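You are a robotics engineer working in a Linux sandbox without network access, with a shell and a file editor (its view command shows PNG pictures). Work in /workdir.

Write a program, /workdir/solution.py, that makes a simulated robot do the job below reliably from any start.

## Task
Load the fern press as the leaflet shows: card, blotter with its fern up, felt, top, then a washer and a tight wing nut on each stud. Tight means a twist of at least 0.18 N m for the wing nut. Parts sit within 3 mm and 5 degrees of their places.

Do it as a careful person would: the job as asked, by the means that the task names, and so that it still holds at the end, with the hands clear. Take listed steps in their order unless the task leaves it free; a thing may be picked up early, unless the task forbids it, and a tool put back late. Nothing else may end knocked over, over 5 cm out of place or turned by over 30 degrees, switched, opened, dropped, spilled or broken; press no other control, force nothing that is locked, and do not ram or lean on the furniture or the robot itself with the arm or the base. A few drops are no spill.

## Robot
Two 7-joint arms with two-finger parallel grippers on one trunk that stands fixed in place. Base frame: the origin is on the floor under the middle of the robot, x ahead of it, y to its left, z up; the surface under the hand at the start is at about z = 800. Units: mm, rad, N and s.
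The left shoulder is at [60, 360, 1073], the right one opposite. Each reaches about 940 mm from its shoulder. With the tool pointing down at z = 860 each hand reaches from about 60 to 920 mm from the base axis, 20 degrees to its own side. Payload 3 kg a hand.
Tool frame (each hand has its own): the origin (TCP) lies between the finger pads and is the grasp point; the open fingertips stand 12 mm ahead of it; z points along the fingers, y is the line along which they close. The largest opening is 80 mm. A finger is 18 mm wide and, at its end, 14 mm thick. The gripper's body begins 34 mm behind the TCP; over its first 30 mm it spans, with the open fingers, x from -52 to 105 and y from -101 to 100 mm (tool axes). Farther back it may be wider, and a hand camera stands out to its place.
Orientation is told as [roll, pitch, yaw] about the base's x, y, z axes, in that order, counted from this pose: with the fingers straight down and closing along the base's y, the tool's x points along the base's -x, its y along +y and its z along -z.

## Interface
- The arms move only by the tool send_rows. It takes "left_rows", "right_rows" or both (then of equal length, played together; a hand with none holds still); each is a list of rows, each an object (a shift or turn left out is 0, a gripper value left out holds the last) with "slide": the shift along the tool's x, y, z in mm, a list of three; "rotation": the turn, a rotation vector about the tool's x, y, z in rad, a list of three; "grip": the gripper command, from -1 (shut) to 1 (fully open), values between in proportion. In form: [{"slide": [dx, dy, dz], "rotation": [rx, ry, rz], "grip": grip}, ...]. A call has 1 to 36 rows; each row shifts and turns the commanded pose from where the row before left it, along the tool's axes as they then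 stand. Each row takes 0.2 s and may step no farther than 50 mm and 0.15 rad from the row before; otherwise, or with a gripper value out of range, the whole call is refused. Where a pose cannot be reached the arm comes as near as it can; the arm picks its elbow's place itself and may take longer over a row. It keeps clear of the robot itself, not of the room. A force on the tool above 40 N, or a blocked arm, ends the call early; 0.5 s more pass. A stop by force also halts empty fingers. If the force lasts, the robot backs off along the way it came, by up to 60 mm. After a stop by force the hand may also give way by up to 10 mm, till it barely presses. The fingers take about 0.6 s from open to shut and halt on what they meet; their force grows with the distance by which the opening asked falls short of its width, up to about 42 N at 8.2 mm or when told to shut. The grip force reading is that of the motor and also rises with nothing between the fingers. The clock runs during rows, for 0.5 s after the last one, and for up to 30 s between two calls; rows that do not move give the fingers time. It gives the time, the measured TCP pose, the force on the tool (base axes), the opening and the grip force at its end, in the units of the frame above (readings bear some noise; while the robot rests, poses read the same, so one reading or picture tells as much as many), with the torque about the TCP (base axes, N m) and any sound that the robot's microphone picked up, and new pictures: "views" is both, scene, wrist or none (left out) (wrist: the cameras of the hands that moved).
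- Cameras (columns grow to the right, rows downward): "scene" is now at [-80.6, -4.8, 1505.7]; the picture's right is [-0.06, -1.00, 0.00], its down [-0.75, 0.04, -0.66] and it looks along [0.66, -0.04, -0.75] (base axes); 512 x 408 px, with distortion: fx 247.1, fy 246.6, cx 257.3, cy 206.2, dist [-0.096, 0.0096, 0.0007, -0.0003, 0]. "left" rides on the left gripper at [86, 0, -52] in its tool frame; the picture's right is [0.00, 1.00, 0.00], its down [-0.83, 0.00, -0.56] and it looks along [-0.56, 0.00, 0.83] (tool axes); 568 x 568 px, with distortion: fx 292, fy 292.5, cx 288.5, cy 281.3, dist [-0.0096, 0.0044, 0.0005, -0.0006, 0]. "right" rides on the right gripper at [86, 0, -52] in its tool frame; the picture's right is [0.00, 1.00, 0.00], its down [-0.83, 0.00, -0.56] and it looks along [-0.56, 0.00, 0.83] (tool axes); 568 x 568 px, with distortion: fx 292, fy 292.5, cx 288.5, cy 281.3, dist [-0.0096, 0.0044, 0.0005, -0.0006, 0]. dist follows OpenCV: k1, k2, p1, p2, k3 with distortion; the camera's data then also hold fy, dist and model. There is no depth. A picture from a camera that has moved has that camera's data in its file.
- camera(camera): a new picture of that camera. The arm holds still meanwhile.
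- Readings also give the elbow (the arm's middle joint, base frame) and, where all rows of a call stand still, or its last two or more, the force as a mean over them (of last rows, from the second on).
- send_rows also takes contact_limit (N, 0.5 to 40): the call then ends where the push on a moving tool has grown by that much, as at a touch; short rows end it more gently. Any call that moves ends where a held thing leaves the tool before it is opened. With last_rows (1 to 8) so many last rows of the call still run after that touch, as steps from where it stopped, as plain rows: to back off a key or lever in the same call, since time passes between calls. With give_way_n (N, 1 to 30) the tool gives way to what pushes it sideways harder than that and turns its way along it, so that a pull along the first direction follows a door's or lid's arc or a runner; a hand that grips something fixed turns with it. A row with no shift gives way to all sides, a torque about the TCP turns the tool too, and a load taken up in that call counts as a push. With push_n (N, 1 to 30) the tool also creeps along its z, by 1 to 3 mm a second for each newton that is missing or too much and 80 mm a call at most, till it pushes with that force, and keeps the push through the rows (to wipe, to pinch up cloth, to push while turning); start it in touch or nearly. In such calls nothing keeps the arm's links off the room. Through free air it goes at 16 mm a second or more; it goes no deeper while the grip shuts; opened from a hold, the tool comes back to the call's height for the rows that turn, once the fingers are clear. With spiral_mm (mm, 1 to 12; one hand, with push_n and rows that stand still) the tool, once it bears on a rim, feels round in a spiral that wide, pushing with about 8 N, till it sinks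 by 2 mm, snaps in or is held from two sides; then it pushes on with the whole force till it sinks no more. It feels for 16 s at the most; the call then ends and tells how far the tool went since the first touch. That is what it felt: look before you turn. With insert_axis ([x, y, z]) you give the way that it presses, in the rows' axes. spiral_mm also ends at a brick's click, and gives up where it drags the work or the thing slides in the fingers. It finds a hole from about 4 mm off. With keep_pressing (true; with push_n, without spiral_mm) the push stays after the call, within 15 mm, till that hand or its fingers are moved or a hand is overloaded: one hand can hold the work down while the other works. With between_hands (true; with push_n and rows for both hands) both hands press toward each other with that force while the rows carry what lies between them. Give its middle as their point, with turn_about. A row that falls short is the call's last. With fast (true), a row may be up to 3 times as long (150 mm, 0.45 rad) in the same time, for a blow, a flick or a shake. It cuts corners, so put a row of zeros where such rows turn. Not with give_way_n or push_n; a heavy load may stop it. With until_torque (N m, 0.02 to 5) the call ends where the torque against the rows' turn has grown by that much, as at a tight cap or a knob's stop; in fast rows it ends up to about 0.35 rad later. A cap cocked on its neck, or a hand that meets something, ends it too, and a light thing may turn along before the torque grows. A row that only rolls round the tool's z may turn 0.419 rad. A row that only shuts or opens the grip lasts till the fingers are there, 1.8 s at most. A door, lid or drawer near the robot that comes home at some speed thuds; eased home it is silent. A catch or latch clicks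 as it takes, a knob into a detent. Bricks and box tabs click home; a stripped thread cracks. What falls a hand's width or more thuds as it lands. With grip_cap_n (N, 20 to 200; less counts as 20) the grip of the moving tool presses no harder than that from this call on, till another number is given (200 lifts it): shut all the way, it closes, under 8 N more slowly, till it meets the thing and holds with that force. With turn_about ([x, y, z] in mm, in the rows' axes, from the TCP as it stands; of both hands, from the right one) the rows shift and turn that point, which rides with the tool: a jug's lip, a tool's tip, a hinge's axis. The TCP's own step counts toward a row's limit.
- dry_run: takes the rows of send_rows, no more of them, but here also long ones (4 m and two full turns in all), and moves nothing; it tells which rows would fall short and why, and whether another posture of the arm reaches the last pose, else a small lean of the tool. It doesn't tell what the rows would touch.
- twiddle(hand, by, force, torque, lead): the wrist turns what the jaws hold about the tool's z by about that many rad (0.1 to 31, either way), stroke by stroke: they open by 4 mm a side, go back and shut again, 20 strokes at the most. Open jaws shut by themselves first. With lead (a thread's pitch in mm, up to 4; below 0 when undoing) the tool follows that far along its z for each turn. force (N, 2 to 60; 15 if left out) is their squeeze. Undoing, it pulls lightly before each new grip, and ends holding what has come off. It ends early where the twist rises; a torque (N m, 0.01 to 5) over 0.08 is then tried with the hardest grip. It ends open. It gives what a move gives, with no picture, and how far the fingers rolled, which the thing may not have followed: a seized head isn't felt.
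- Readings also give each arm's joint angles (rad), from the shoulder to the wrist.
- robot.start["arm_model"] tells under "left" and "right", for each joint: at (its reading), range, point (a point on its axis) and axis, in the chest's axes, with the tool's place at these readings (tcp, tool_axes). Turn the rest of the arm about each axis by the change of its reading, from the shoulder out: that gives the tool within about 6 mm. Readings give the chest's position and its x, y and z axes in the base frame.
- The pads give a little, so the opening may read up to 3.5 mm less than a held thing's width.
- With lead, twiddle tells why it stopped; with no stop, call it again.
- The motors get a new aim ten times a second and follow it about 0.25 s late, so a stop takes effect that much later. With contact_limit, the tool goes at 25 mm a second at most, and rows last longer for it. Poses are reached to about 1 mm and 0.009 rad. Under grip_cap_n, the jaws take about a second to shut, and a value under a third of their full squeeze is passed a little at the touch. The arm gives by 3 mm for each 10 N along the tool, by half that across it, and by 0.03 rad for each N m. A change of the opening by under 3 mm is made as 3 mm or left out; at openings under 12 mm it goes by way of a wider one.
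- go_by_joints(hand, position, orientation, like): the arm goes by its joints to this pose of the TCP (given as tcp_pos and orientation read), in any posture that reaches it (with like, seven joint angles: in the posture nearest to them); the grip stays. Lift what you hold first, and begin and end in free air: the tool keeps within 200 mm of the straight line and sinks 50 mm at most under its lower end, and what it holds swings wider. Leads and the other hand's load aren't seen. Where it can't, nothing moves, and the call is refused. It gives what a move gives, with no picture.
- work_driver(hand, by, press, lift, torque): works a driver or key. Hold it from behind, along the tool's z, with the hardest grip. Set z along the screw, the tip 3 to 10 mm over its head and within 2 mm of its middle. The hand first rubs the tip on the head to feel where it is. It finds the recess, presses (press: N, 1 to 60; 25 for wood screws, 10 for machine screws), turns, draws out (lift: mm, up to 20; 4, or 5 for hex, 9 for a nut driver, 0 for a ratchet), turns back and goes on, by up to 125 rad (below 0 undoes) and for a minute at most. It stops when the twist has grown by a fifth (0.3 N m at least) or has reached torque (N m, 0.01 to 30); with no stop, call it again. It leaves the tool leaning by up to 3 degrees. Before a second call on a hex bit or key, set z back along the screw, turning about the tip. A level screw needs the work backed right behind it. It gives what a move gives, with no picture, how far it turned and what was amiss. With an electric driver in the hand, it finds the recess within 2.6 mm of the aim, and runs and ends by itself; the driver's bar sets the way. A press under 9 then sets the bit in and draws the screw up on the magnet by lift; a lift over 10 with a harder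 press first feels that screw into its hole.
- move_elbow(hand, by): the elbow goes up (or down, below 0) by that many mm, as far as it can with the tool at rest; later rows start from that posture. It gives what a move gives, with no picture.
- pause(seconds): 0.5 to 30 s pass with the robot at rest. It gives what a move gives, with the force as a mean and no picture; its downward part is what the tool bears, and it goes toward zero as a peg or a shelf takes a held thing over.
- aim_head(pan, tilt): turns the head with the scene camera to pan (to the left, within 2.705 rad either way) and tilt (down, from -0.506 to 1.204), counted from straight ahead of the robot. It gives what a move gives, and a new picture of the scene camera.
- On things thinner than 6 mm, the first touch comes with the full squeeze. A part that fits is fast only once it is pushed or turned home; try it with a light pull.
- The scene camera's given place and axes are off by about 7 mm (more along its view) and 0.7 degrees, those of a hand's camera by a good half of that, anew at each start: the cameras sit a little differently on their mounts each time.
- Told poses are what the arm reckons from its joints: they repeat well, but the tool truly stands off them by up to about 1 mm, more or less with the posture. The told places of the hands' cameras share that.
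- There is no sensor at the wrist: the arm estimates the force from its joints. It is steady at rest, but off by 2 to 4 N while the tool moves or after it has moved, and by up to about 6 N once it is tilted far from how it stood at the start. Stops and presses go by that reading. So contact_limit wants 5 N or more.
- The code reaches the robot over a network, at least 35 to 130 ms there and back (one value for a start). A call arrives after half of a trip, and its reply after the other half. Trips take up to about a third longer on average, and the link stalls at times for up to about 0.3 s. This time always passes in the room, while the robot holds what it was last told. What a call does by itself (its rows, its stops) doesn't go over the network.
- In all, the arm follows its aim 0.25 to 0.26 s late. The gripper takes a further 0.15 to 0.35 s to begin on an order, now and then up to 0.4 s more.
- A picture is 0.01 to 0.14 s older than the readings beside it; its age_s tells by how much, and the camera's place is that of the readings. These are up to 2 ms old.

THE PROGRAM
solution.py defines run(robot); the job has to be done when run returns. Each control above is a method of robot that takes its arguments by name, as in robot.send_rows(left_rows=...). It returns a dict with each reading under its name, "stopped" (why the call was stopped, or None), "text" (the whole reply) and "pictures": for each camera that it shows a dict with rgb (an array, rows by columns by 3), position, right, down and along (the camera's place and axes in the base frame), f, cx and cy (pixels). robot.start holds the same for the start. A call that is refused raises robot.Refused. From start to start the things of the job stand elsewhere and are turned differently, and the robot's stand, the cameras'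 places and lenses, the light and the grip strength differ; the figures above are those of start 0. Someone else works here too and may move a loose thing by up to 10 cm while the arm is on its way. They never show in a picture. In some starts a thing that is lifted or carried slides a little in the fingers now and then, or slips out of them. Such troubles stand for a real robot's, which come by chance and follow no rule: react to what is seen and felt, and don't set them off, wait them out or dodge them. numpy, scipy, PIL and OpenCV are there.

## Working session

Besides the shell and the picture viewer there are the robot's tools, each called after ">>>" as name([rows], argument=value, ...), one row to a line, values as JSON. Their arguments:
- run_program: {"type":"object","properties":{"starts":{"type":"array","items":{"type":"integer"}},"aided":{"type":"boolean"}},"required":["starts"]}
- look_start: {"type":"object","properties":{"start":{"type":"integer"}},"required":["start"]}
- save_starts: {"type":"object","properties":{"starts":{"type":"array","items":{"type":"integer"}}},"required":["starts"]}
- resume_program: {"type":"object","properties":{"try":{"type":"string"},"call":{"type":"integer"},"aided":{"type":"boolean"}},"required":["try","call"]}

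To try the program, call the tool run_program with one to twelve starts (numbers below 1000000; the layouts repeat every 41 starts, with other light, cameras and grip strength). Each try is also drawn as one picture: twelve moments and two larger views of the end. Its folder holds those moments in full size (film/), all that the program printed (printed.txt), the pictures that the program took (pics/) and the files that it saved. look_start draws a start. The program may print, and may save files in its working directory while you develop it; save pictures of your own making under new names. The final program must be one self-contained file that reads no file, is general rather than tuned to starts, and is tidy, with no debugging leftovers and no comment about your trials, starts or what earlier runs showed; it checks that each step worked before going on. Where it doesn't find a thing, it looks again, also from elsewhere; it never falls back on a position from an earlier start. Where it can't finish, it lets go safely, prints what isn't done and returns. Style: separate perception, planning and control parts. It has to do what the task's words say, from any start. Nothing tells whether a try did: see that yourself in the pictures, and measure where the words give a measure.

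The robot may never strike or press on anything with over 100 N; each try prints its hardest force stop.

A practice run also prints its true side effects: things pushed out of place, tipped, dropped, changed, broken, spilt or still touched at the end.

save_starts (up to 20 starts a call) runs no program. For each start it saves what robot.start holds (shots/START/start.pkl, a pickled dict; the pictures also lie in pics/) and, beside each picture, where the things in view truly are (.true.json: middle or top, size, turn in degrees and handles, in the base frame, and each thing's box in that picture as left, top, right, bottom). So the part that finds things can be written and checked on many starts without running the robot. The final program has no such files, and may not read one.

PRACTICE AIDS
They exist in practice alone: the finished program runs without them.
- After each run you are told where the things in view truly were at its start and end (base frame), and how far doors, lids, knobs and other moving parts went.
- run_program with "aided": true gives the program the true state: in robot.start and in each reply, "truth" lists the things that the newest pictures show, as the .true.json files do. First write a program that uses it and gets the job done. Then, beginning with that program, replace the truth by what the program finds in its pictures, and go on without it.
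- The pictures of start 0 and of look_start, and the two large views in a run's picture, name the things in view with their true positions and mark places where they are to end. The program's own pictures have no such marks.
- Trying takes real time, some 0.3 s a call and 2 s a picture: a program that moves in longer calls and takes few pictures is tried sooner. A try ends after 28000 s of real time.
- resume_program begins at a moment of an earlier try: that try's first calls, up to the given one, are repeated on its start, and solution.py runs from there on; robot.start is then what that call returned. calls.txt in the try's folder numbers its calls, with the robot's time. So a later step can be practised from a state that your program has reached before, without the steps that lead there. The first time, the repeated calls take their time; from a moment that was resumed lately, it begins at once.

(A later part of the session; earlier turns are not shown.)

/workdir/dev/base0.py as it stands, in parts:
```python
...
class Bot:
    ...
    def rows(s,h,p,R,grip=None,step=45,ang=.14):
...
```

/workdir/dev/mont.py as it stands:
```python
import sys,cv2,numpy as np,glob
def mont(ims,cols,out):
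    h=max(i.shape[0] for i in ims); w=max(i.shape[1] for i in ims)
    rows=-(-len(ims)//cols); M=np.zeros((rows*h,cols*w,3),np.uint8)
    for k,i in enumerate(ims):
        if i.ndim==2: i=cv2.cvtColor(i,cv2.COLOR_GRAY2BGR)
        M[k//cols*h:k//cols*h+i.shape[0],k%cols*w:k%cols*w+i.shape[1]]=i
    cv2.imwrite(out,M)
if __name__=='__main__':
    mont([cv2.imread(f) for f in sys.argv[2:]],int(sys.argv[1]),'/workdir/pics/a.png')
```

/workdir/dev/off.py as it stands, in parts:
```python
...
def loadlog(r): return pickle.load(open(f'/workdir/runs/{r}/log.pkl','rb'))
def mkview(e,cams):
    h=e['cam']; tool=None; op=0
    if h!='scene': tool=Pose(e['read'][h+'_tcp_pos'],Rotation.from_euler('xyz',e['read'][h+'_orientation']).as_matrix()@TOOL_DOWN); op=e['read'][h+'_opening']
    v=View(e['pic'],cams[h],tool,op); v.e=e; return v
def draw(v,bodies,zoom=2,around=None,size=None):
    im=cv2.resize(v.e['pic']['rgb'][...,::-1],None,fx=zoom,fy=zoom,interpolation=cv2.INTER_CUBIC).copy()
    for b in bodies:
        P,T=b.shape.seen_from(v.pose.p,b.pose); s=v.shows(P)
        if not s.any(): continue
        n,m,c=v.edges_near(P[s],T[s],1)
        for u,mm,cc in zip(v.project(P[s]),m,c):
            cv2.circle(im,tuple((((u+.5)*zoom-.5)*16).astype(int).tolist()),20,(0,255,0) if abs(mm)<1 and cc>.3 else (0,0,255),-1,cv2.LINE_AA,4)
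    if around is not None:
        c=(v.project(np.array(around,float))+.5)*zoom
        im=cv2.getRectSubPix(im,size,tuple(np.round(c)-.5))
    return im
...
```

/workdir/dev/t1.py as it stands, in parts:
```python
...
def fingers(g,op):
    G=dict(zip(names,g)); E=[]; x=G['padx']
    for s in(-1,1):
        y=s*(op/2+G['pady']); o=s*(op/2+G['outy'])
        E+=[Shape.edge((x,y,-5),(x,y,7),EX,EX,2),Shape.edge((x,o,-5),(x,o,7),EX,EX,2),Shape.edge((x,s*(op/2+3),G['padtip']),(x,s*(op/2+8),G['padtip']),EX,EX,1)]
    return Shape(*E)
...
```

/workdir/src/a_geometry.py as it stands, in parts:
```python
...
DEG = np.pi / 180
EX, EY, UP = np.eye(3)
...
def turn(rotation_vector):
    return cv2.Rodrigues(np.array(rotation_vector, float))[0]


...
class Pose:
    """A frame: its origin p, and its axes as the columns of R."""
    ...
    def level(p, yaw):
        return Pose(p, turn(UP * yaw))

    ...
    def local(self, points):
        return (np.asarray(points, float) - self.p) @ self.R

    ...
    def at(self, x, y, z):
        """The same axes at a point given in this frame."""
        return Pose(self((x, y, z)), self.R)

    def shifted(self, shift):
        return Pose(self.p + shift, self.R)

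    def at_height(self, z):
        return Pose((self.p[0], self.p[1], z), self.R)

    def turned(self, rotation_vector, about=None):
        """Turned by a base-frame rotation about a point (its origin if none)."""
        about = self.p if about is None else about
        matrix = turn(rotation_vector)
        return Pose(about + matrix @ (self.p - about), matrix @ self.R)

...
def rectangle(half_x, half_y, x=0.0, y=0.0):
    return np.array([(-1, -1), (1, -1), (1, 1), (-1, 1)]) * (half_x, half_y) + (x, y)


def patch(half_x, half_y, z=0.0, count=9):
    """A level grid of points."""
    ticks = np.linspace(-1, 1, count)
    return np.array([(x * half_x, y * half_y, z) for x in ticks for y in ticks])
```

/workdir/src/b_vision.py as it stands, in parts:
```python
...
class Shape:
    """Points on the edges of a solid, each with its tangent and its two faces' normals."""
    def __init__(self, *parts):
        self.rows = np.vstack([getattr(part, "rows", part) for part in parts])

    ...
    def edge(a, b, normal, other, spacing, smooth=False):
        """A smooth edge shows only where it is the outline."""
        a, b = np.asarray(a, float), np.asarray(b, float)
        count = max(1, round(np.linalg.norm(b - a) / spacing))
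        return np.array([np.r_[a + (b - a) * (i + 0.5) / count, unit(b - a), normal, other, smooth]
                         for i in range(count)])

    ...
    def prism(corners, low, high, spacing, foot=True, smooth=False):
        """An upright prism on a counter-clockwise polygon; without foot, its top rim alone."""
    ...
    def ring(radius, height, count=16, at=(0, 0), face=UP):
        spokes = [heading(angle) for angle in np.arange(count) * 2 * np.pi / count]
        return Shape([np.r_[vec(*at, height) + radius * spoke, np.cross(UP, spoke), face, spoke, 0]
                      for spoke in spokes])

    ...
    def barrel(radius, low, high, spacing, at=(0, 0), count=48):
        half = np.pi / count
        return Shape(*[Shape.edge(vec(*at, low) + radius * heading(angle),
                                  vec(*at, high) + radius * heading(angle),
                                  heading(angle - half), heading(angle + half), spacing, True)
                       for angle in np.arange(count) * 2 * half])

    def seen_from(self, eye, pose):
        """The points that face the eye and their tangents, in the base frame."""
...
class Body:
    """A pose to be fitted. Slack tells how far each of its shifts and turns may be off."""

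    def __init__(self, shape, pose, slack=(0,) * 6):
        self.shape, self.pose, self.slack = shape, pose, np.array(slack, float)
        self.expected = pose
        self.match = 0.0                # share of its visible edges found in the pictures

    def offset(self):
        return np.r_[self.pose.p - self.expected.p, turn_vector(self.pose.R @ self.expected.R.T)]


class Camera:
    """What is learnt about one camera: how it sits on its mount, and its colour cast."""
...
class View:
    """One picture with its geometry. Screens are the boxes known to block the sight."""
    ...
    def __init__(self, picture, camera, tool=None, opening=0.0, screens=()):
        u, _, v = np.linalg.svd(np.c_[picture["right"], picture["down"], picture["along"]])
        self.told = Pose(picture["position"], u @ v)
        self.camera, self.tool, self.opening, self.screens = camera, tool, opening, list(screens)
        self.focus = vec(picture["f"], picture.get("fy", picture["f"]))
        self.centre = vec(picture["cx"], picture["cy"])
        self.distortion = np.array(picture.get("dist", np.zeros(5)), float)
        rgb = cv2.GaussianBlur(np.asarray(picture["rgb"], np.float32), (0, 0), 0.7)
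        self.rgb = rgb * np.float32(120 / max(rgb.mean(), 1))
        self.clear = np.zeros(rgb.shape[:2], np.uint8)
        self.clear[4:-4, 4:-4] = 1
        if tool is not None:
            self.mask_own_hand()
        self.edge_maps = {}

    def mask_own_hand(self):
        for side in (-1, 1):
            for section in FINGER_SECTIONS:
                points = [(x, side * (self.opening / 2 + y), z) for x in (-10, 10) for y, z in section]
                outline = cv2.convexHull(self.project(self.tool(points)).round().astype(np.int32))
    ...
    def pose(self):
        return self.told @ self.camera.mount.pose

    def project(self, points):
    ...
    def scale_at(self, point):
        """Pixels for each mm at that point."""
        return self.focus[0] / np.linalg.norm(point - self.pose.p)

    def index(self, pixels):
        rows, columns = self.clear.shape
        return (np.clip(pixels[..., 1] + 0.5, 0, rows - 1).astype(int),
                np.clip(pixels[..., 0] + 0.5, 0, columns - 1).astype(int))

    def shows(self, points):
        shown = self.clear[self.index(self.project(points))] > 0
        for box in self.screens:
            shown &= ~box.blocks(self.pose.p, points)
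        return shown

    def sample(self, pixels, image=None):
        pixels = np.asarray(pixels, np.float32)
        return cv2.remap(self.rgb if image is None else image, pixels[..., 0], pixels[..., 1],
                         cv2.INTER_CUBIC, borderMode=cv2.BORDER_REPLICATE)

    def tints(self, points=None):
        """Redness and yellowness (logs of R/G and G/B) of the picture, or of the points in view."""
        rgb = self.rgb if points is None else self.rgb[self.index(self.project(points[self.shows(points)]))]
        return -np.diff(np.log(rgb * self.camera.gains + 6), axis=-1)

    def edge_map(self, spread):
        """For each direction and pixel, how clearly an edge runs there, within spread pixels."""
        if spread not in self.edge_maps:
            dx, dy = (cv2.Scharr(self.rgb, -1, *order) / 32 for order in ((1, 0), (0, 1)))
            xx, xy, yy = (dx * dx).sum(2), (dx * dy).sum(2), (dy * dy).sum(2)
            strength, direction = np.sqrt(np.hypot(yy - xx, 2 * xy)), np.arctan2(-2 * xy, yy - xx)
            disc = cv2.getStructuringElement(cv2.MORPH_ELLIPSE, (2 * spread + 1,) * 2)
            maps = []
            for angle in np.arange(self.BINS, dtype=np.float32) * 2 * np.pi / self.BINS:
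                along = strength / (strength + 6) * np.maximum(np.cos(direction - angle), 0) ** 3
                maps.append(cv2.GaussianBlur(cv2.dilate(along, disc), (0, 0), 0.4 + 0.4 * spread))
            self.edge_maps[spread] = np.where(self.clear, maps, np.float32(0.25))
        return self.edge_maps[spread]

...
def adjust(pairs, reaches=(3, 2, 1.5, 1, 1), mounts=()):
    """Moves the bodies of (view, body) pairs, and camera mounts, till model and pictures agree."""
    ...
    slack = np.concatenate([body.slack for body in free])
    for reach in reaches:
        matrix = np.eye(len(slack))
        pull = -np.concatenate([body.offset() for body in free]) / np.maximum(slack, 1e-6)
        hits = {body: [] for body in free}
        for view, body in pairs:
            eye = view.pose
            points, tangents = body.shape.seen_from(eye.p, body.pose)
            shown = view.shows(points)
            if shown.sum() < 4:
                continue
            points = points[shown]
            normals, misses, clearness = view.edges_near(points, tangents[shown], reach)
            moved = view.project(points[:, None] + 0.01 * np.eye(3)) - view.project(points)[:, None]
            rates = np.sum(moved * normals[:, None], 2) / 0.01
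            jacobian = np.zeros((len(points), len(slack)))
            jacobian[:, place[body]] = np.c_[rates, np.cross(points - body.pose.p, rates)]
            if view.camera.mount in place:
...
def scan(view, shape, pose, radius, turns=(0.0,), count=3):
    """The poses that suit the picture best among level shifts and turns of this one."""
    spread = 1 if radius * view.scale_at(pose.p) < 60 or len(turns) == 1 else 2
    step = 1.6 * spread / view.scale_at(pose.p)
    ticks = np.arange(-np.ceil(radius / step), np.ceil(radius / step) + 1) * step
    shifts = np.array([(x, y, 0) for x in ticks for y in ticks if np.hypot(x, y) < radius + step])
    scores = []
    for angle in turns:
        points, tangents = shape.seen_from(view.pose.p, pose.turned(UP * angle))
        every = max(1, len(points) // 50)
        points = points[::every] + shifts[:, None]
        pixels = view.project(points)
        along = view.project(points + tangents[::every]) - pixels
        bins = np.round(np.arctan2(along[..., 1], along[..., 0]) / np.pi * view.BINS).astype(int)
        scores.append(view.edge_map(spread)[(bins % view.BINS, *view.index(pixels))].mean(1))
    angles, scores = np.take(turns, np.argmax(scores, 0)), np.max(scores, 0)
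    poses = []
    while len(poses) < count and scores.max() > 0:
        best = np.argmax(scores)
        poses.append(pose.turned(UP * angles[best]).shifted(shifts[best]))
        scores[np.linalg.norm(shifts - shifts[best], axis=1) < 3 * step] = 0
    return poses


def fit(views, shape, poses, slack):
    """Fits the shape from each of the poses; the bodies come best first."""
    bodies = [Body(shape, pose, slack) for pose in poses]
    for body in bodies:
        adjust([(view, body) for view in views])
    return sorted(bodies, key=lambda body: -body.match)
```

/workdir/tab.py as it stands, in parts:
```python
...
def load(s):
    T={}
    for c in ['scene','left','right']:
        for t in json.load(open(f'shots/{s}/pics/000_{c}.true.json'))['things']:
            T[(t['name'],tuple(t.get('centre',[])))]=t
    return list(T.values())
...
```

View /workdir/pics/a.png

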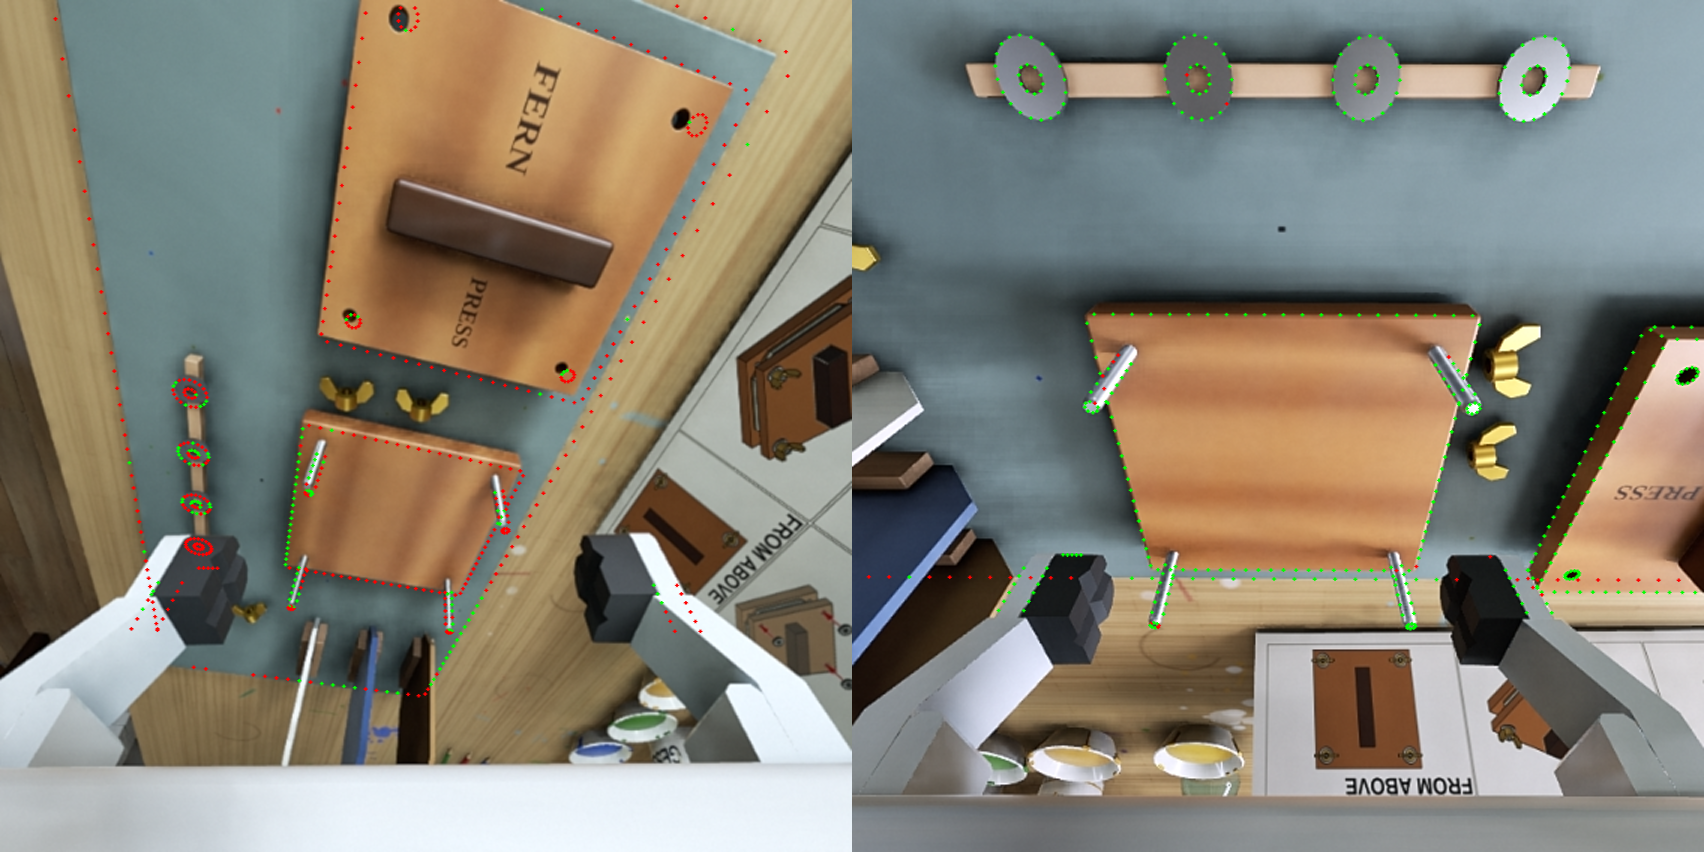

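```bash
cd /workdir && cat > src/c_parts.py <<'EOF'


# =============================================================================
# Perception: the things of this job
# =============================================================================

TABLE_GUESS = 800.0
MAT_HALF, MAT_THICKNESS = (149.7, 309.6), 9.3
PRESS_HALF, BASE_THICKNESS, TOP_THICKNESS = 75.0, 16.1, 12.0
STUDS, STUD_RADIUS, STUD_HEIGHT = rectangle(60, 60), 3.0, 58.2
HANDLE_HALF, HANDLE_HEIGHT, SPACER_HEIGHT = (50, 10), 20.0, 14.0
SHEET_HALF, SHEET_CUT = 70.0, 27.0
SHEETS = {"card": 4.0, "blotter": 4.0, "felt": 6.0}             # thickness, in loading order
WASHER_RADIUS, WASHER_THICKNESS, RAIL_HEIGHT = 10.0, 2.0, 8.0

# Sections through a finger as (distance outward from its pad, tool z).
FINGER_SECTIONS = (((-1.5, 10), (15.5, 10), (15.5, -8), (-1.5, -8)),
                   ((8, -7), (16, -7), (28, -23), (28, -34), (16, -34)))

LEVEL_SLACK = (6, 6, 0, 0, 0, 0.08)
LOOSE_SLACK = (6, 6, 4, 0, 0, 0.08)


def finger_shape(opening):
    edges = []
    for side in (-1, 1):
        for line in (((9.5, -5), (9.5, 7)), ((14.5, -5), (14.5, 7)), ((2, 9.1), (8, 9.1)),
                     ((10, 9.1), (13, 9.1))):
            ends = [(8.8, side * (opening / 2 + y), z) for y, z in line]
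            edges.append(Shape.edge(*ends, EX, EX, 1.0))
    return Shape(*edges)


def stud_shape(low, at=(0, 0)):
    return Shape(Shape.barrel(STUD_RADIUS - 0.15, low, STUD_HEIGHT - 1, (STUD_HEIGHT - low) / 7, at),
                 Shape.ring(2.1, STUD_HEIGHT, 10, at))


MAT = Shape.prism(rectangle(*MAT_HALF), 0, 0, 15, foot=False)
BASE = Shape(Shape.prism(rectangle(74.7, 74.7), 0, BASE_THICKNESS, 8, foot=False),
             *[stud_shape(BASE_THICKNESS + 6, at) for at in STUDS])
TOP = Shape(Shape.prism(rectangle(PRESS_HALF, PRESS_HALF), 0, TOP_THICKNESS, 9),
            *[Shape.ring(3.4, TOP_THICKNESS, 12, at) for at in STUDS])
WASHER = Shape(Shape.ring(WASHER_RADIUS, WASHER_THICKNESS, 28), Shape.ring(3.45, WASHER_THICKNESS, 12))


def level_picture(view, image, frame, half_x, half_y, step):
    """The image as seen from straight above the frame's level, rows along x and columns along y."""
    x, y = np.meshgrid(np.arange(-half_x, half_x + 1, step), np.arange(-half_y, half_y + 1, step),
                       indexing="ij")
    points = frame(np.stack([x, y, 0 * x], -1))
    return view.sample(view.project(points), np.float32(image)), points


def find_board(view):
    """The mat, roughly: a rectangle that is cooler in colour than the wood around it."""
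    middle = Pose((550, 0, TABLE_GUESS + MAT_THICKNESS))
    warmth, points = level_picture(view, view.tints().sum(-1), middle, 560, 800, 4)
    contrast = np.tanh((warmth - cv2.blur(warmth, (9, 9))) / 0.06)
    ticks = np.arange(-90, 91) * 4.0
    grid = np.stack(np.meshgrid(ticks, ticks, [0], indexing="ij"), -1)[:, :, 0]
    best, board = 0.35, None
    for yaw in np.arange(-44, 45, 2) * DEG:
        outside = (np.abs(Pose.level((0, 0, 0), yaw).local(grid)[..., :2]) - MAT_HALF).max(-1)
        kernel = np.sign(outside) * (np.abs(outside) < 12)
        scores = cv2.filter2D(contrast, -1, kernel / np.abs(kernel).sum(), borderType=cv2.BORDER_CONSTANT)
        if scores.max() > best:
            best, board = scores.max(), Pose.level(points.reshape(-1, 3)[scores.argmax()], yaw)
    return board


def seat_camera(views):
    """A first estimate of a hand camera's mount, from where it sees its own fingers."""
    mount, view = views[0].camera.mount, views[0]
    mount.pose = Pose()
    points, tangents = finger_shape(view.opening).seen_from(view.pose.p, view.tool)
    shifts = np.array(list(itertools.product(np.arange(-11, 11.1, 0.5), repeat=2)))
    shifts = np.vstack([np.c_[shifts, np.full(len(shifts), z)] for z in np.arange(-12, 12.1, 0.75)])
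    along = view.project(points + tangents) - view.project(points)
    bins = np.round(np.arctan2(along[:, 1], along[:, 0]) / np.pi * View.BINS).astype(int) % View.BINS
    steady = np.mean([each.edge_map(1, masked=False) for each in views], 0)
    scores = steady[(bins, *view.index(view.project(points - (shifts @ view.pose.R.T)[:, None])))]
    mount.pose = Pose(shifts[np.argmax(scores.mean(1))])


def locate(views, shape, pose, radius, spin=0.0, slack=LEVEL_SLACK):
    """The best fit of a shape within a level distance and turn of the pose."""
    size = np.linalg.norm(shape.rows[:, :2], axis=1).max()
    steps = int(np.ceil(spin * size * views[0].scale_at(pose.p) / 5))
    turns = np.linspace(-spin, spin, 2 * steps + 1)
    return fit(views, shape, scan(views[0], shape, pose, radius, turns), slack)[0]
EOF
python - <<'EOF'
s=open('src/b_vision.py').read()
s=s.replace('''    def edge_map(self, spread):''','''    def edge_map(self, spread, masked=True):''')
s=s.replace('''            self.edge_maps[spread] = np.where(self.clear, maps, np.float32(0.25))
        return self.edge_maps[spread]''','''        return np.where(self.clear | (not masked), maps, np.float32(0.25))''')
i=s.index('        if spread not in self.edge_maps:\n'); j=s.index('        return np.where(self.clear | ')
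body=s[i:j].split('\n')[1:]
s=s[:i]+'\n'.join(l[4:] for l in body)+s[j:]
s=s.replace("        self.edge_maps = {}\n","")
s=s.replace("    scores = []\n    for angle in turns:","    edge_map, scores = view.edge_map(spread), []\n    for angle in turns:").replace("scores.append(view.edge_map(spread)[","scores.append(edge_map[")
s=s.replace("            shown = view.shows(points)\n            if shown.sum()","            shown = view.shows(points) | body.in_front\n            if shown.sum()")
s=s.replace("def __init__(self, shape, pose, slack=(0,) * 6):","def __init__(self, shape, pose, slack=(0,) * 6, in_front=False):").replace("        self.expected = pose\n","        self.expected, self.in_front = pose, in_front\n")
open('src/b_vision.py','w').write(s)
EOF
cat > dev/t2.py <<'EOF'
from off import *
import tab
if 0:
  for s in range(41):
    S=pickle.load(open(f'shots/{s}/start.pkl','rb')); t0=time.time(); b=find_board(View(S['pictures']['scene'],Camera()))
    c=[t for t in tab.load(s) if t['name']=='fern blotter'][0]['centre']
    print(s,b and (np.round(b.p[:2]-(c[0]-5,c[1]+215)),round(b.yaw/DEG)),end='; ')
  print(time.time()-t0)
for s in (0,4,7,9,14,16,19,25,32,37,39):
    L=loadlog(f'009_start{s}'); cams={h:Camera() for h in('left','right','scene')}; t0=time.time()
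    vs=[mkview(e,cams) for e in L if e['tag']=='cal']
    c=[t for t in tab.load(s) if t['name']=='fern blotter'][0]['centre']; B=Pose((c[0]-5,c[1]+215,809.3))
    G=find_board(mkview(L[0],cams))
    seat_camera(vs[:4]); seat_camera(vs[4:]); M=[cams[h].mount for h in('left','right')]; m0=[m.pose.p for m in M]
    vs=[mkview(e,cams) for e in L if e['tag']=='cal']
    base=locate(vs,BASE,G.at(45,0,0),40,4*DEG,LOOSE_SLACK); G=base.pose.at(-45,0,0)
    top=locate(vs,TOP,G.at(50,215,14),15,2*DEG,LOOSE_SLACK)
    ws=[locate([vs[3]]+vs,WASHER,G.at(-100,y,8),8,0,(6,6,4,0,0,0)) for y in(-75,-25,25,75)]
    mat=Body(MAT,G,LOOSE_SLACK); bs=[mat,base,top]+ws
    F=[(v,Body(finger_shape(v.opening),v.tool,in_front=True)) for v in vs]
    adjust([(v,b) for v in vs for b in bs]+F,(2,1.5,1,1,1),M)
    print(s,B.local(mat.pose.p),B.local(base.pose.p)-(45,0,0),B.local(top.pose.p)-(50,215,14),B.local(np.mean([w.pose.p for w in ws],0))-(-100,0,8),np.array([b.match for b in bs[:4]]+[F[0][1].match,F[4][1].match]),round(time.time()-t0,1))
    print('    ',m0,[np.r_[m.offset()[:3],m.offset()[3:]/DEG].round(1) for m in M])
    pickle.dump(({h:cams[h].mount.pose.__dict__ for h in cams},mat.pose.__dict__,base.pose.__dict__),open(f'runs/009_start{s}/cal.pkl','wb'))
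EOF
sed -i 's/^if 0:/if 1:/' dev/t2.py; time python dev/t2.py | sed 's/array//g'
```

```text
0 (([8., 4.]), 0); 1 (([-2., 16.]), 0); 2 (([ 8., -8.]), 0); 3 (([ 4., -4.]), 0); 4 (([-4., -8.]), 2); 5 (([ -6., -16.]), 0); 6 (([ 2., 12.]), 0); 7 (([  4., -14.]), 0); 8 (([4., 2.]), 0); 9 (([6., 0.]), 0); 10 (([10.,  0.]), 0); 11 (([6., 6.]), 0); 12 (([ 2., 12.]), 0); 13 (([-10.,  10.]), 0); 14 (([8., 2.]), 0); 15 (([2., 0.]), 0); 16 (([12.,  2.]), 0); 17 (([-2.,  2.]), 0); 18 (([ 2., -2.]), 0); 19 (([-10.,  -2.]), 0); 20 (([ 0., -4.]), 0); 21 (([14., 12.]), 0); 22 (([10., 30.]), 0); 23 (([2., 4.]), 0); 24 (([-6.,  8.]), 0); 25 (([-8., -4.]), 0); 26 (([-20.,   4.]), 0); 27 (([-8.,  2.]), 0); 28 (([2., 4.]), 0); 29 (([-14.,  18.]), 0); 30 (([-6., -8.]), -2); 31 (([ 4., 16.]), 0); 32 (([8., 6.]), 0); 33 (([-6.,  2.]), 0); 34 (([-16.,   6.]), 2); 35 (([6., 2.]), 0); 36 (([4., 2.]), 0); 37 (([-8., 10.]), 0); 38 (([-12.,   0.]), 0); 39 (([8., 8.]), 2); 40 (([10., 12.]), 0); 0.332927942276001
0 [-0.44  0.06 -0.06] [-0.41 -0.01  0.41] [-0.74  0.29  0.06] [-0.44 -0.39  0.15] [0.7  0.85 0.9  0.81 0.98 0.53] 3.2
     [([ 1.5 , -3.5 ,  5.25]), ([1.  , 0.5 , 0.75])] [([ 2. , -3.5,  5.2, -0. ,  0.1,  0.2]), ([ 0.7,  0.4,  0.4, -0.1, -0.1,  0.1])]
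4 [1.74 1.4  0.21] [ 2.08  1.71 -0.16] [0.76 1.27 0.68] [0.45 0.86 0.53] [0.37 0.55 0.81 0.73 1.   0.59] 3.6
     [([ 1.  ,  2.5 , -0.75]), ([-1.  , -1.  , -2.25])] [([ 1.5,  3.1, -1. ,  0.2, -0.3,  0.1]), ([-0.7, -1.5, -1.9, -0.2, -0.1,  0.2])]
7 [-1.93 -2.72  1.19] [-2.15 -1.16  0.88] [ 0.48 -1.56  0.38] [ 0.21 -1.79  1.13] [0.4  0.49 0.58 0.46 0.91 0.92] 3.3
     [([ 0.5 , -0.5 , -8.25]), ([ 5.5, -2. ,  9. ])] [([ 0.3, -0.1, -8.7,  0.1,  0.1,  0.2]), ([ 5.1, -1.8,  8.7, -0. ,  0.1, -0. ])]
9 [-1.68  1.84  0.45] [-2.77  1.68  1.07] [1.57 0.44 0.23] [ 0.37  0.73 -0.32] [0.52 0.49 0.77 0.75 0.82 0.94] 3.6
     [([ 3.  ,  3.5 , -2.25]), ([-2.  , -1.  ,  0.75])] [([ 3. ,  3. , -2.6, -0.3, -0. , -0.2]), ([-2.1, -1.3,  1.3, -0.1, -0. ,  0. ])]
14 [-0.17  0.91 -0.7 ] [-0.14  0.77  0.24] [-0.61  0.89  0.3 ] [-0.5   0.42  0.09] [0.62 0.73 0.73 0.62 1.   0.95] 3.4
     [([ 2.5,  3. , -4.5]), ([-2.5 ,  1.  , -2.25])] [([ 2.5,  4. , -4.9,  0.4,  0.1,  0.1]), ([-2.6,  0.5, -1.8, -0.2,  0. , -0. ])]
16 [ 0.01 -0.59 -0.62] [-0.4   0.18 -0.03] [-0.51 -0.43 -0.33] [-0.39 -0.65  0.26] [0.68 0.75 0.93 0.68 0.76 0.86] 3.1
     [([ 6.  ,  1.5 , -0.75]), ([-1.5,  2. ,  0. ])] [([ 6. ,  1.2, -0.1, -0.2, -0.1, -0.4]), ([-2. ,  2.1, -0.2, -0.1,  0.2, -0.1])]
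19 [-118.36    1.81   -0.93] [-118.89   -0.02   -0.47] [-126.7     4.98   -1.11] [-123.96    6.01    1.09] [0.17 0.29 0.31 0.11 0.98 0.95] 3.1
     [([ 1. ,  1.5, -7.5]), ([1.  , 3.  , 0.75])] [([ 0.9,  1.4, -7.9, -0.2,  0.1, -0. ]), ([ 0.8,  2.3,  1.1, -0.3, -0. , -0. ])]
25 [ 1.19 -0.06 -0.15] [0.82 0.26 0.1 ] [ 0.97  0.81 -0.31] [ 0.56  0.16 -0.5 ] [0.78 0.9  0.88 0.88 0.97 0.83] 3.0
     [([  0.5 ,  -2.5 , -11.25]), ([ 8., -4., -6.])] [([  0.7,  -2.5, -11. ,  -0.1,   0.1,   0.4]), ([ 7. , -3.7, -6. ,  0.2,  0.3, -0.2])]
32 [-0.16 -0.34 -0.36] [0.15 0.24 0.05] [-0.3  -0.07  0.28] [-0.2   0.38  0.3 ] [0.51 0.8  0.7  0.82 0.88 0.91] 2.7
     [([  0. ,   0.5, -10.5]), ([-3.5,  5. ,  7.5])] [([ -0.3,   0.4, -10.1,  -0.1,   0.2,   0. ]), ([-2.7,  5.3,  7.2,  0. , -0.3,  0. ])]
37 [0.93 0.45 0.89] [1.02 0.77 1.08] [1.3  0.87 0.65] [1.34 0.55 0.63] [0.5  0.64 0.66 0.63 0.92 0.79] 2.9
     [([ 2.5 , -1.5 ,  0.75]), ([-1.5 ,  1.5 , -5.25])] [([ 2.3, -1.4,  0.6,  0. , -0. , -0.3]), ([-1.7,  1.2, -4.9, -0.2,  0.1, -0.1])]
39 [-0.76 -0.99  0.3 ] [-0.78  0.4  -0.09] [-0.83  0.34 -1.93] [-0.93 -0.34 -1.18] [0.28 0.53 0.48 0.6  0.95 0.83] 3.1
     [([ 5.5,  3.5, -3. ]), ([ 2.5 ,  0.5 , -3.75])] [([ 5.3,  3.4, -3. , -0.2,  0.1,  0. ]), ([ 2.3,  0.4, -3.5, -0.1,  0.1,  0. ])]
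real	0m50.264s
user	0m49.967s
sys	0m5.518s
```

```bash
cd /workdir && cat > dev/t3.py <<'EOF'
from off import *
ims=[]
for s,k in ((0,7),(4,7),(16,3),(25,3),(25,7),(39,3)):
    L=loadlog(f'009_start{s}'); cams={h:Camera() for h in('left','right','scene')}
    C=pickle.load(open(f'runs/009_start{s}/cal.pkl','rb'))
    for h in cams: cams[h].mount.pose=Pose(**C[0][h])
    v=[mkview(e,cams) for e in L if e['tag']=='cal'][k]
    for sd in (-1,1): ims.append(draw(v,[Body(finger_shape(v.opening),v.tool)],4,v.tool((9,sd*52,-6)),(400,330)))
L=loadlog('009_start19'); ims.append(cv2.resize(L[0]['pic']['rgb'][...,::-1],(400,330)))
mont(ims,4,'pics/a.png')
EOF
sed -i 's/s=v.shows(P)$/s=v.shows(P)|(b.pose is v.tool)|b.in_front/' dev/off.py; python dev/t3.py
```

```text
(no output)
```

View /workdir/pics/a.png

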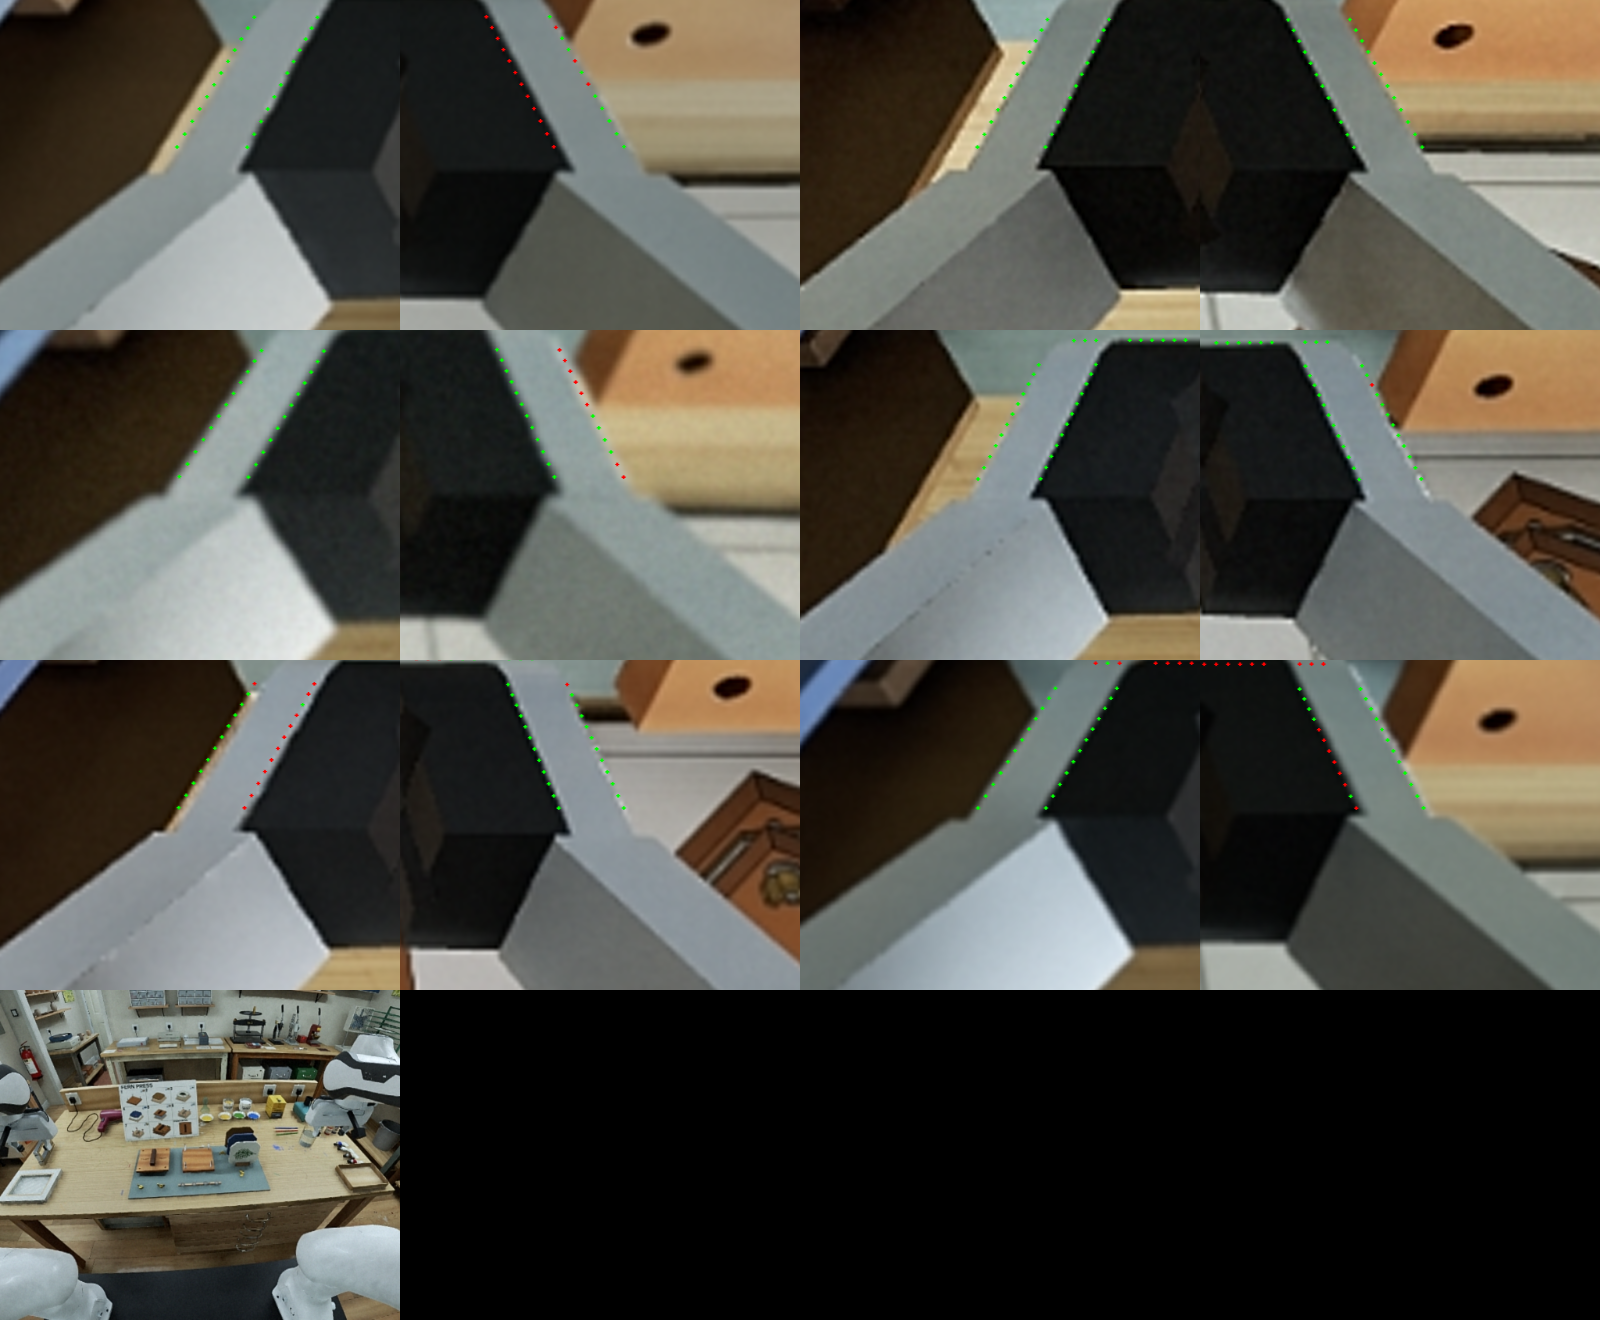

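```bash
cd /workdir && python - <<'EOF'
s=open('src/c_parts.py').read()
s=s.replace("np.arange(-11, 11.1, 0.5)","np.arange(-14, 14.1, 0.6)").replace("np.arange(-12, 12.1, 0.75)","np.arange(-19, 19.1, 0.8)")
s+='''

def calibrate(views, base_guess):
    """Finds a hand camera's mount from several views of the press base; returns the base."""
    seat_camera(views)
    mount = views[0].camera.mount
    marks = []
    for view in views:
        view.mask_own_hand()
        seen = locate([view], BASE, base_guess, 48, 5 * DEG, (6, 6, 4, 0.01, 0.01, 0.08))
        if seen.match > 0.6:
            base_guess = seen.pose
            marks.append((view, view.project(seen.pose(BASE.rows[::40, :3]))))
    if len(marks) < 3:
        return None
    fingers = views[0].tool(finger_shape(views[0].opening).rows[:, :3])
    finger_marks = views[0].project(fingers)

    def place(x):
        mount.pose = Pose(x[:3], turn(x[3:6] / 200))
        return base_guess.shifted(x[6:9]).turned(UP * x[9] / 200)

    def misses(x):
        points = place(x)(BASE.rows[::40, :3])
        return np.concatenate([view.project(points) - pixels for view, pixels in marks]
                              + [views[0].project(fingers) - finger_marks]).ravel()

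    solution = least_squares(misses, np.r_[mount.pose.p, np.zeros(7)], loss="soft_l1").x
    return Body(BASE, place(solution), LOOSE_SLACK)


def refine_calibration(views, bodies):
    """Adjusts the mounts and the bodies together, to the fingers and the bodies' edges."""
    fingers = [(view, Body(finger_shape(view.opening), view.tool, (0.1, 0.1, 0.1, 0, 0, 0), True))
               for view in views]
    adjust(fingers + [(view, body) for view in views for body in bodies], (2.5, 2, 1.5, 1.5, 1, 1, 1),
           [view.camera.mount for view in views])
'''
open('src/c_parts.py','w').write(s)
s=open('src/b_vision.py').read()
s=s.replace('''        self.clear[4:-4, 4:-4] = 1
        if tool is not None:
            self.mask_own_hand()

    def mask_own_hand(self):
''','''        self.mask_own_hand()

    def mask_own_hand(self):
        self.clear[4:-4, 4:-4] = 1
        if self.tool is None:
            return
''')
open('src/b_vision.py','w').write(s)
EOF
cat > dev/t2.py <<'EOF'
from off import *
import tab
for s in (0,4,7,9,14,16,19,25,32,37,39):
    L=loadlog(f'009_start{s}'); cams={h:Camera() for h in('left','right','scene')}; t0=time.time()
    vs=[mkview(e,cams) for e in L if e['tag']=='cal']
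    c=[t for t in tab.load(s) if t['name']=='fern blotter'][0]['centre']; B=Pose((c[0]-5,c[1]+215,809.3))
    G=find_board(mkview(L[0],cams)); print(B.local(G.p),end=' ')
    base=calibrate(vs[:4],G.at(45,0,0)); b2=calibrate(vs[4:],base.pose); M=[cams[h].mount for h in('left','right')]; m0=[np.r_[m.offset()[:3],m.offset()[3:]/DEG].round(1) for m in M]
    print(B.local(base.pose.p),B.local(b2.pose.p))
    G=base.pose.at(-45,0,0)
    top=locate(vs,TOP,G.at(50,215,14),15,2*DEG,LOOSE_SLACK)
    ws=[locate([vs[3]]+vs,WASHER,G.at(-100,y,8),8,0,(6,6,4,0,0,0)) for y in(-75,-25,25,75)]
    mat=Body(MAT,G,LOOSE_SLACK); bs=[mat,base,top]+ws
    refine_calibration(vs,bs)
    print(s,B.local(mat.pose.p),B.local(base.pose.p)-(45,0,0),B.local(top.pose.p)-(50,215,14),B.local(np.mean([w.pose.p for w in ws],0))-(-100,0,8),np.array([b.match for b in bs[:4]]),round(time.time()-t0,1))
    print('    ',[np.r_[m.offset()[:3],m.offset()[3:]/DEG].round(1) for m in M])
    pickle.dump(({h:cams[h].mount.pose.__dict__ for h in cams},mat.pose.__dict__,base.pose.__dict__),open(f'runs/009_start{s}/cal.pkl','wb'))
EOF
time python dev/t2.py | sed 's/array//g'
```

```text
[8. 4. 0.] [45.47 -0.27 -0.92] [44.57  0.11  0.91]
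0 [-0.52  0.85 -0.72] [-0.08 -0.01  0.05] [-0.24  0.78 -0.75] [-0.38 -0.17 -0.04] [0.68 0.82 0.86 0.87] 5.5
     [([ 2.2, -3.6,  5.3, -0. ,  0.1,  0.2]), ([ 0.6,  0.6,  0.6, -0. , -0. ,  0.1])]
[-4. -8.  0.] [45.23  0.6   0.83] [44.92  0.58  1.32]
4 [-0.18 -0.46  0.14] [0.09 0.3  1.02] [0.19 0.42 1.34] [0.05 0.52 0.85] [0.71 0.89 0.94 0.94] 5.5
     [([ 1.4,  3.3, -1.4,  0.3, -0.4,  0.2]), ([-0.8, -1.6, -2.1, -0.2, -0.1,  0.1])]
[  4. -14.   0.] [46.49 -0.42 -1.13] [45.23  0.07 -0.04]
7 [ 0.61  1.92 -0.29] [ 0.7  -0.11  0.04] [ 1.36  0.77 -0.69] [ 0.26  0.26 -0.25] [0.65 0.83 0.87 0.79] 5.3
     [([ 0.5,  0.2, -8.3,  0.2,  0.5,  0.7]), ([ 5.3, -1.8,  8.8, -0.1, -0. , -0.1])]
[6. 0. 0.] [45.3   0.64  0.23] [44.18  0.53  0.51]
9 [0.19 0.31 0.  ] [-0.12  0.38  0.29] [2.11 0.32 0.77] [ 0.43  1.51 -0.05] [0.67 0.82 0.93 0.81] 5.6
     [([ 3.5,  2.7, -2.5, -0.4, -0.1, -0. ]), ([-1.1, -1.2,  1.2, -0.1, -0.3,  0.4])]
[8. 2. 0.] [44.83  1.05  0.09] [44.88  0.45  1.33]
14 [-0.21  0.08 -0.57] [0.1  0.97 0.43] [-0.71  0.94  0.46] [-0.36  0.33  0.42] [0.75 0.81 0.9  0.79] 5.8
     [([ 2.7,  4.2, -5. ,  0.4,  0.1, -0. ]), ([-2.5, -0.4, -1.3, -0.7, -0.1, -0.2])]
[12.  2.  0.] [43.96  0.13  0.78] [45.47 -0.28  0.77]
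16 [ 0.   -1.41  0.07] [-0.31 -0.19  0.57] [-0.71 -0.33  0.26] [-0.17 -0.81  0.45] [0.63 0.79 0.91 0.78] 5.2
     [([ 5.9,  1.3, -0.1, -0.2, -0.1, -0.4]), ([-2.3,  2.1, -0.5, -0.1,  0.2, -0. ])]
[-78.  -2.   0.] Traceback (most recent call last):
  File "/workdir/dev/t2.py", line 8, in <module>
    base=calibrate(vs[:4],G.at(45,0,0)); b2=calibrate(vs[4:],base.pose); M=[cams[h].mount for h in('left','right')]; m0=[np.r_[m.offset()[:3],m.offset()[3:]/DEG].round(1) for m in M]
                                                             ^^^^^^^^^
AttributeError: 'NoneType' object has no attribute 'pose'

real	0m36.376s
user	0m32.959s
sys	0m6.793s
```

```bash
cd /workdir && python - <<'EOF'
s=open('src/c_parts.py').read()
i=s.index("    best, board = 0.35"); j=s.index("        if scores.max() > best")
s=s[:i]+'''    best, board = 0.3, None
    for yaw in np.arange(-44, 45, 2) * DEG:
        local = Pose.level((0, 0, 0), yaw).local(grid)[..., :2]
        beyond = np.dstack([local - MAT_HALF, -local - MAT_HALF])
        sides = []
        for side in range(4):
            kernel = np.sign(beyond.max(-1)) * (np.abs(beyond.max(-1)) < 12) * (beyond.argmax(-1) == side)
            sides.append(cv2.filter2D(contrast, -1, kernel / np.abs(kernel).sum(),
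                                      borderType=cv2.BORDER_CONSTANT))
        scores = (np.mean(sides, 0) + np.min(sides, 0)) / 2
'''+s[j:]
open('src/c_parts.py','w').write(s)
EOF
sed -i 's/^for s in (0,4,7,9,14,16,19,/for s in (19,/' dev/t2.py; python dev/t2.py | sed 's/array//g'
cat >> dev/off.py <<'EOF'
def calibrated(s,run=None):
    L=loadlog(run or f'009_start{s}'); cams={h:Camera() for h in('left','right','scene')}
    C=pickle.load(open(f'/workdir/runs/009_start{s}/cal.pkl','rb')); B=Pose(**C[1]).at_height(809.3)
    for h in cams: cams[h].mount.pose=Pose(**C[0][h])
    cal=[mkview(e,cams) for e in (loadlog(f'009_start{s}') if run else L) if e['tag']=='cal']
    if 'balance_colours' in globals(): balance_colours(cal[:4],B); balance_colours(cal[4:],B)
    return L,cams,B,cal
EOF
cat > dev/t3.py <<'EOF'
from off import *
ims=[]
for s in (0,4,7,9,14,16,19,25,32,37,39):
    L,cams,B,vs=calibrated(s)
    for V in (vs[:4],vs[4:]):
        med=lambda P:np.median(np.vstack([v.tints(B(P)) for v in V]),0)
        m=med(patch(12,250)+(-60,0,0))
        print(s,'mat',m,'table',med(patch(12,250)+(-180,0,-9))-m,'base',med(patch(50,50)+(45,0,16))-m)
EOF
python dev/t3.py
```

```text
0 mat [-0.14 -0.  ] table [0.26 0.29] base [0.42 0.41]
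0 mat [-0.15  0.01] table [0.23 0.25] base [0.36 0.38]
4 mat [-0.14  0.02] table [0.29 0.32] base [0.42 0.36]
4 mat [-0.14  0.01] table [0.25 0.29] base [0.4  0.33]
7 mat [-0.12  0.05] table [0.23 0.25] base [0.35 0.31]
7 mat [-0.11  0.03] table [0.2  0.23] base [0.3  0.29]
9 mat [-0.14  0.02] table [0.3  0.32] base [0.47 0.35]
9 mat [-0.16  0.02] table [0.28 0.31] base [0.42 0.36]
14 mat [-0.03  0.09] table [0.24 0.3 ] base [0.41 0.36]
14 mat [-0.09  0.05] table [0.22 0.28] base [0.35 0.36]
16 mat [-0.17  0.03] table [0.27 0.28] base [0.45 0.38]
16 mat [-0.17  0.02] table [0.25 0.25] base [0.4  0.37]
19 mat [0.09 0.3 ] table [ 0.01 -0.12] base [-0.31 -0.32]
19 mat [0.1 0.3] table [-0.04 -0.25] base [-0.29 -0.3 ]
25 mat [-0.14  0.04] table [0.26 0.29] base [0.42 0.36]
25 mat [-0.11  0.03] table [0.24 0.28] base [0.38 0.36]
32 mat [-0.12  0.07] table [0.24 0.29] base [0.37 0.33]
32 mat [-0.11  0.07] table [0.22 0.26] base [0.32 0.33]
37 mat [-0.23 -0.02] table [0.33 0.33] base [0.49 0.36]
37 mat [-0.17 -0.  ] table [0.3 0.3] base [0.45 0.37]
39 mat [-0.19 -0.01] table [0.31 0.33] base [0.52 0.43]
39 mat [-0.14 -0.05] table [0.27 0.3 ] base [0.42 0.4 ]Traceback (most recent call last):
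  File "/workdir/dev/t2.py", line 7, in <module>
    G=find_board(mkview(L[0],cams)); print(B.local(G.p),end=' ')
                                                   ^^^
AttributeError: 'NoneType' object has no attribute 'p'
```

```bash
cd /workdir && cat > dev/t3.py <<'EOF'
from off import *
import tab
L=loadlog('009_start19'); print([(t['name'],t['centre']) for t in L[0]['truth'] if 'base' in t['name'] or 'board' in t['name']],[(t['name'],t['centre']) for t in tab.load(19) if 'base' in t['name']])
v=View(L[0]['pic'],Camera()); M=Pose((550,0,809.3))
a,_=level_picture(v,v.rgb,M,560,800,4); w,_=level_picture(v,v.tints().sum(-1),M,560,800,4); c=np.tanh((w-cv2.blur(w,(9,9)))/.06)
mont([cv2.resize(np.uint8(np.clip(x,0,255)),None,fx=2,fy=2) for x in(a[...,::-1],np.dstack([c*127+128]*3))],2,'pics/a.png')
EOF
python dev/t3.py
```

```text
[] [('press base', [625.0, -50.0, 838.0])]
```

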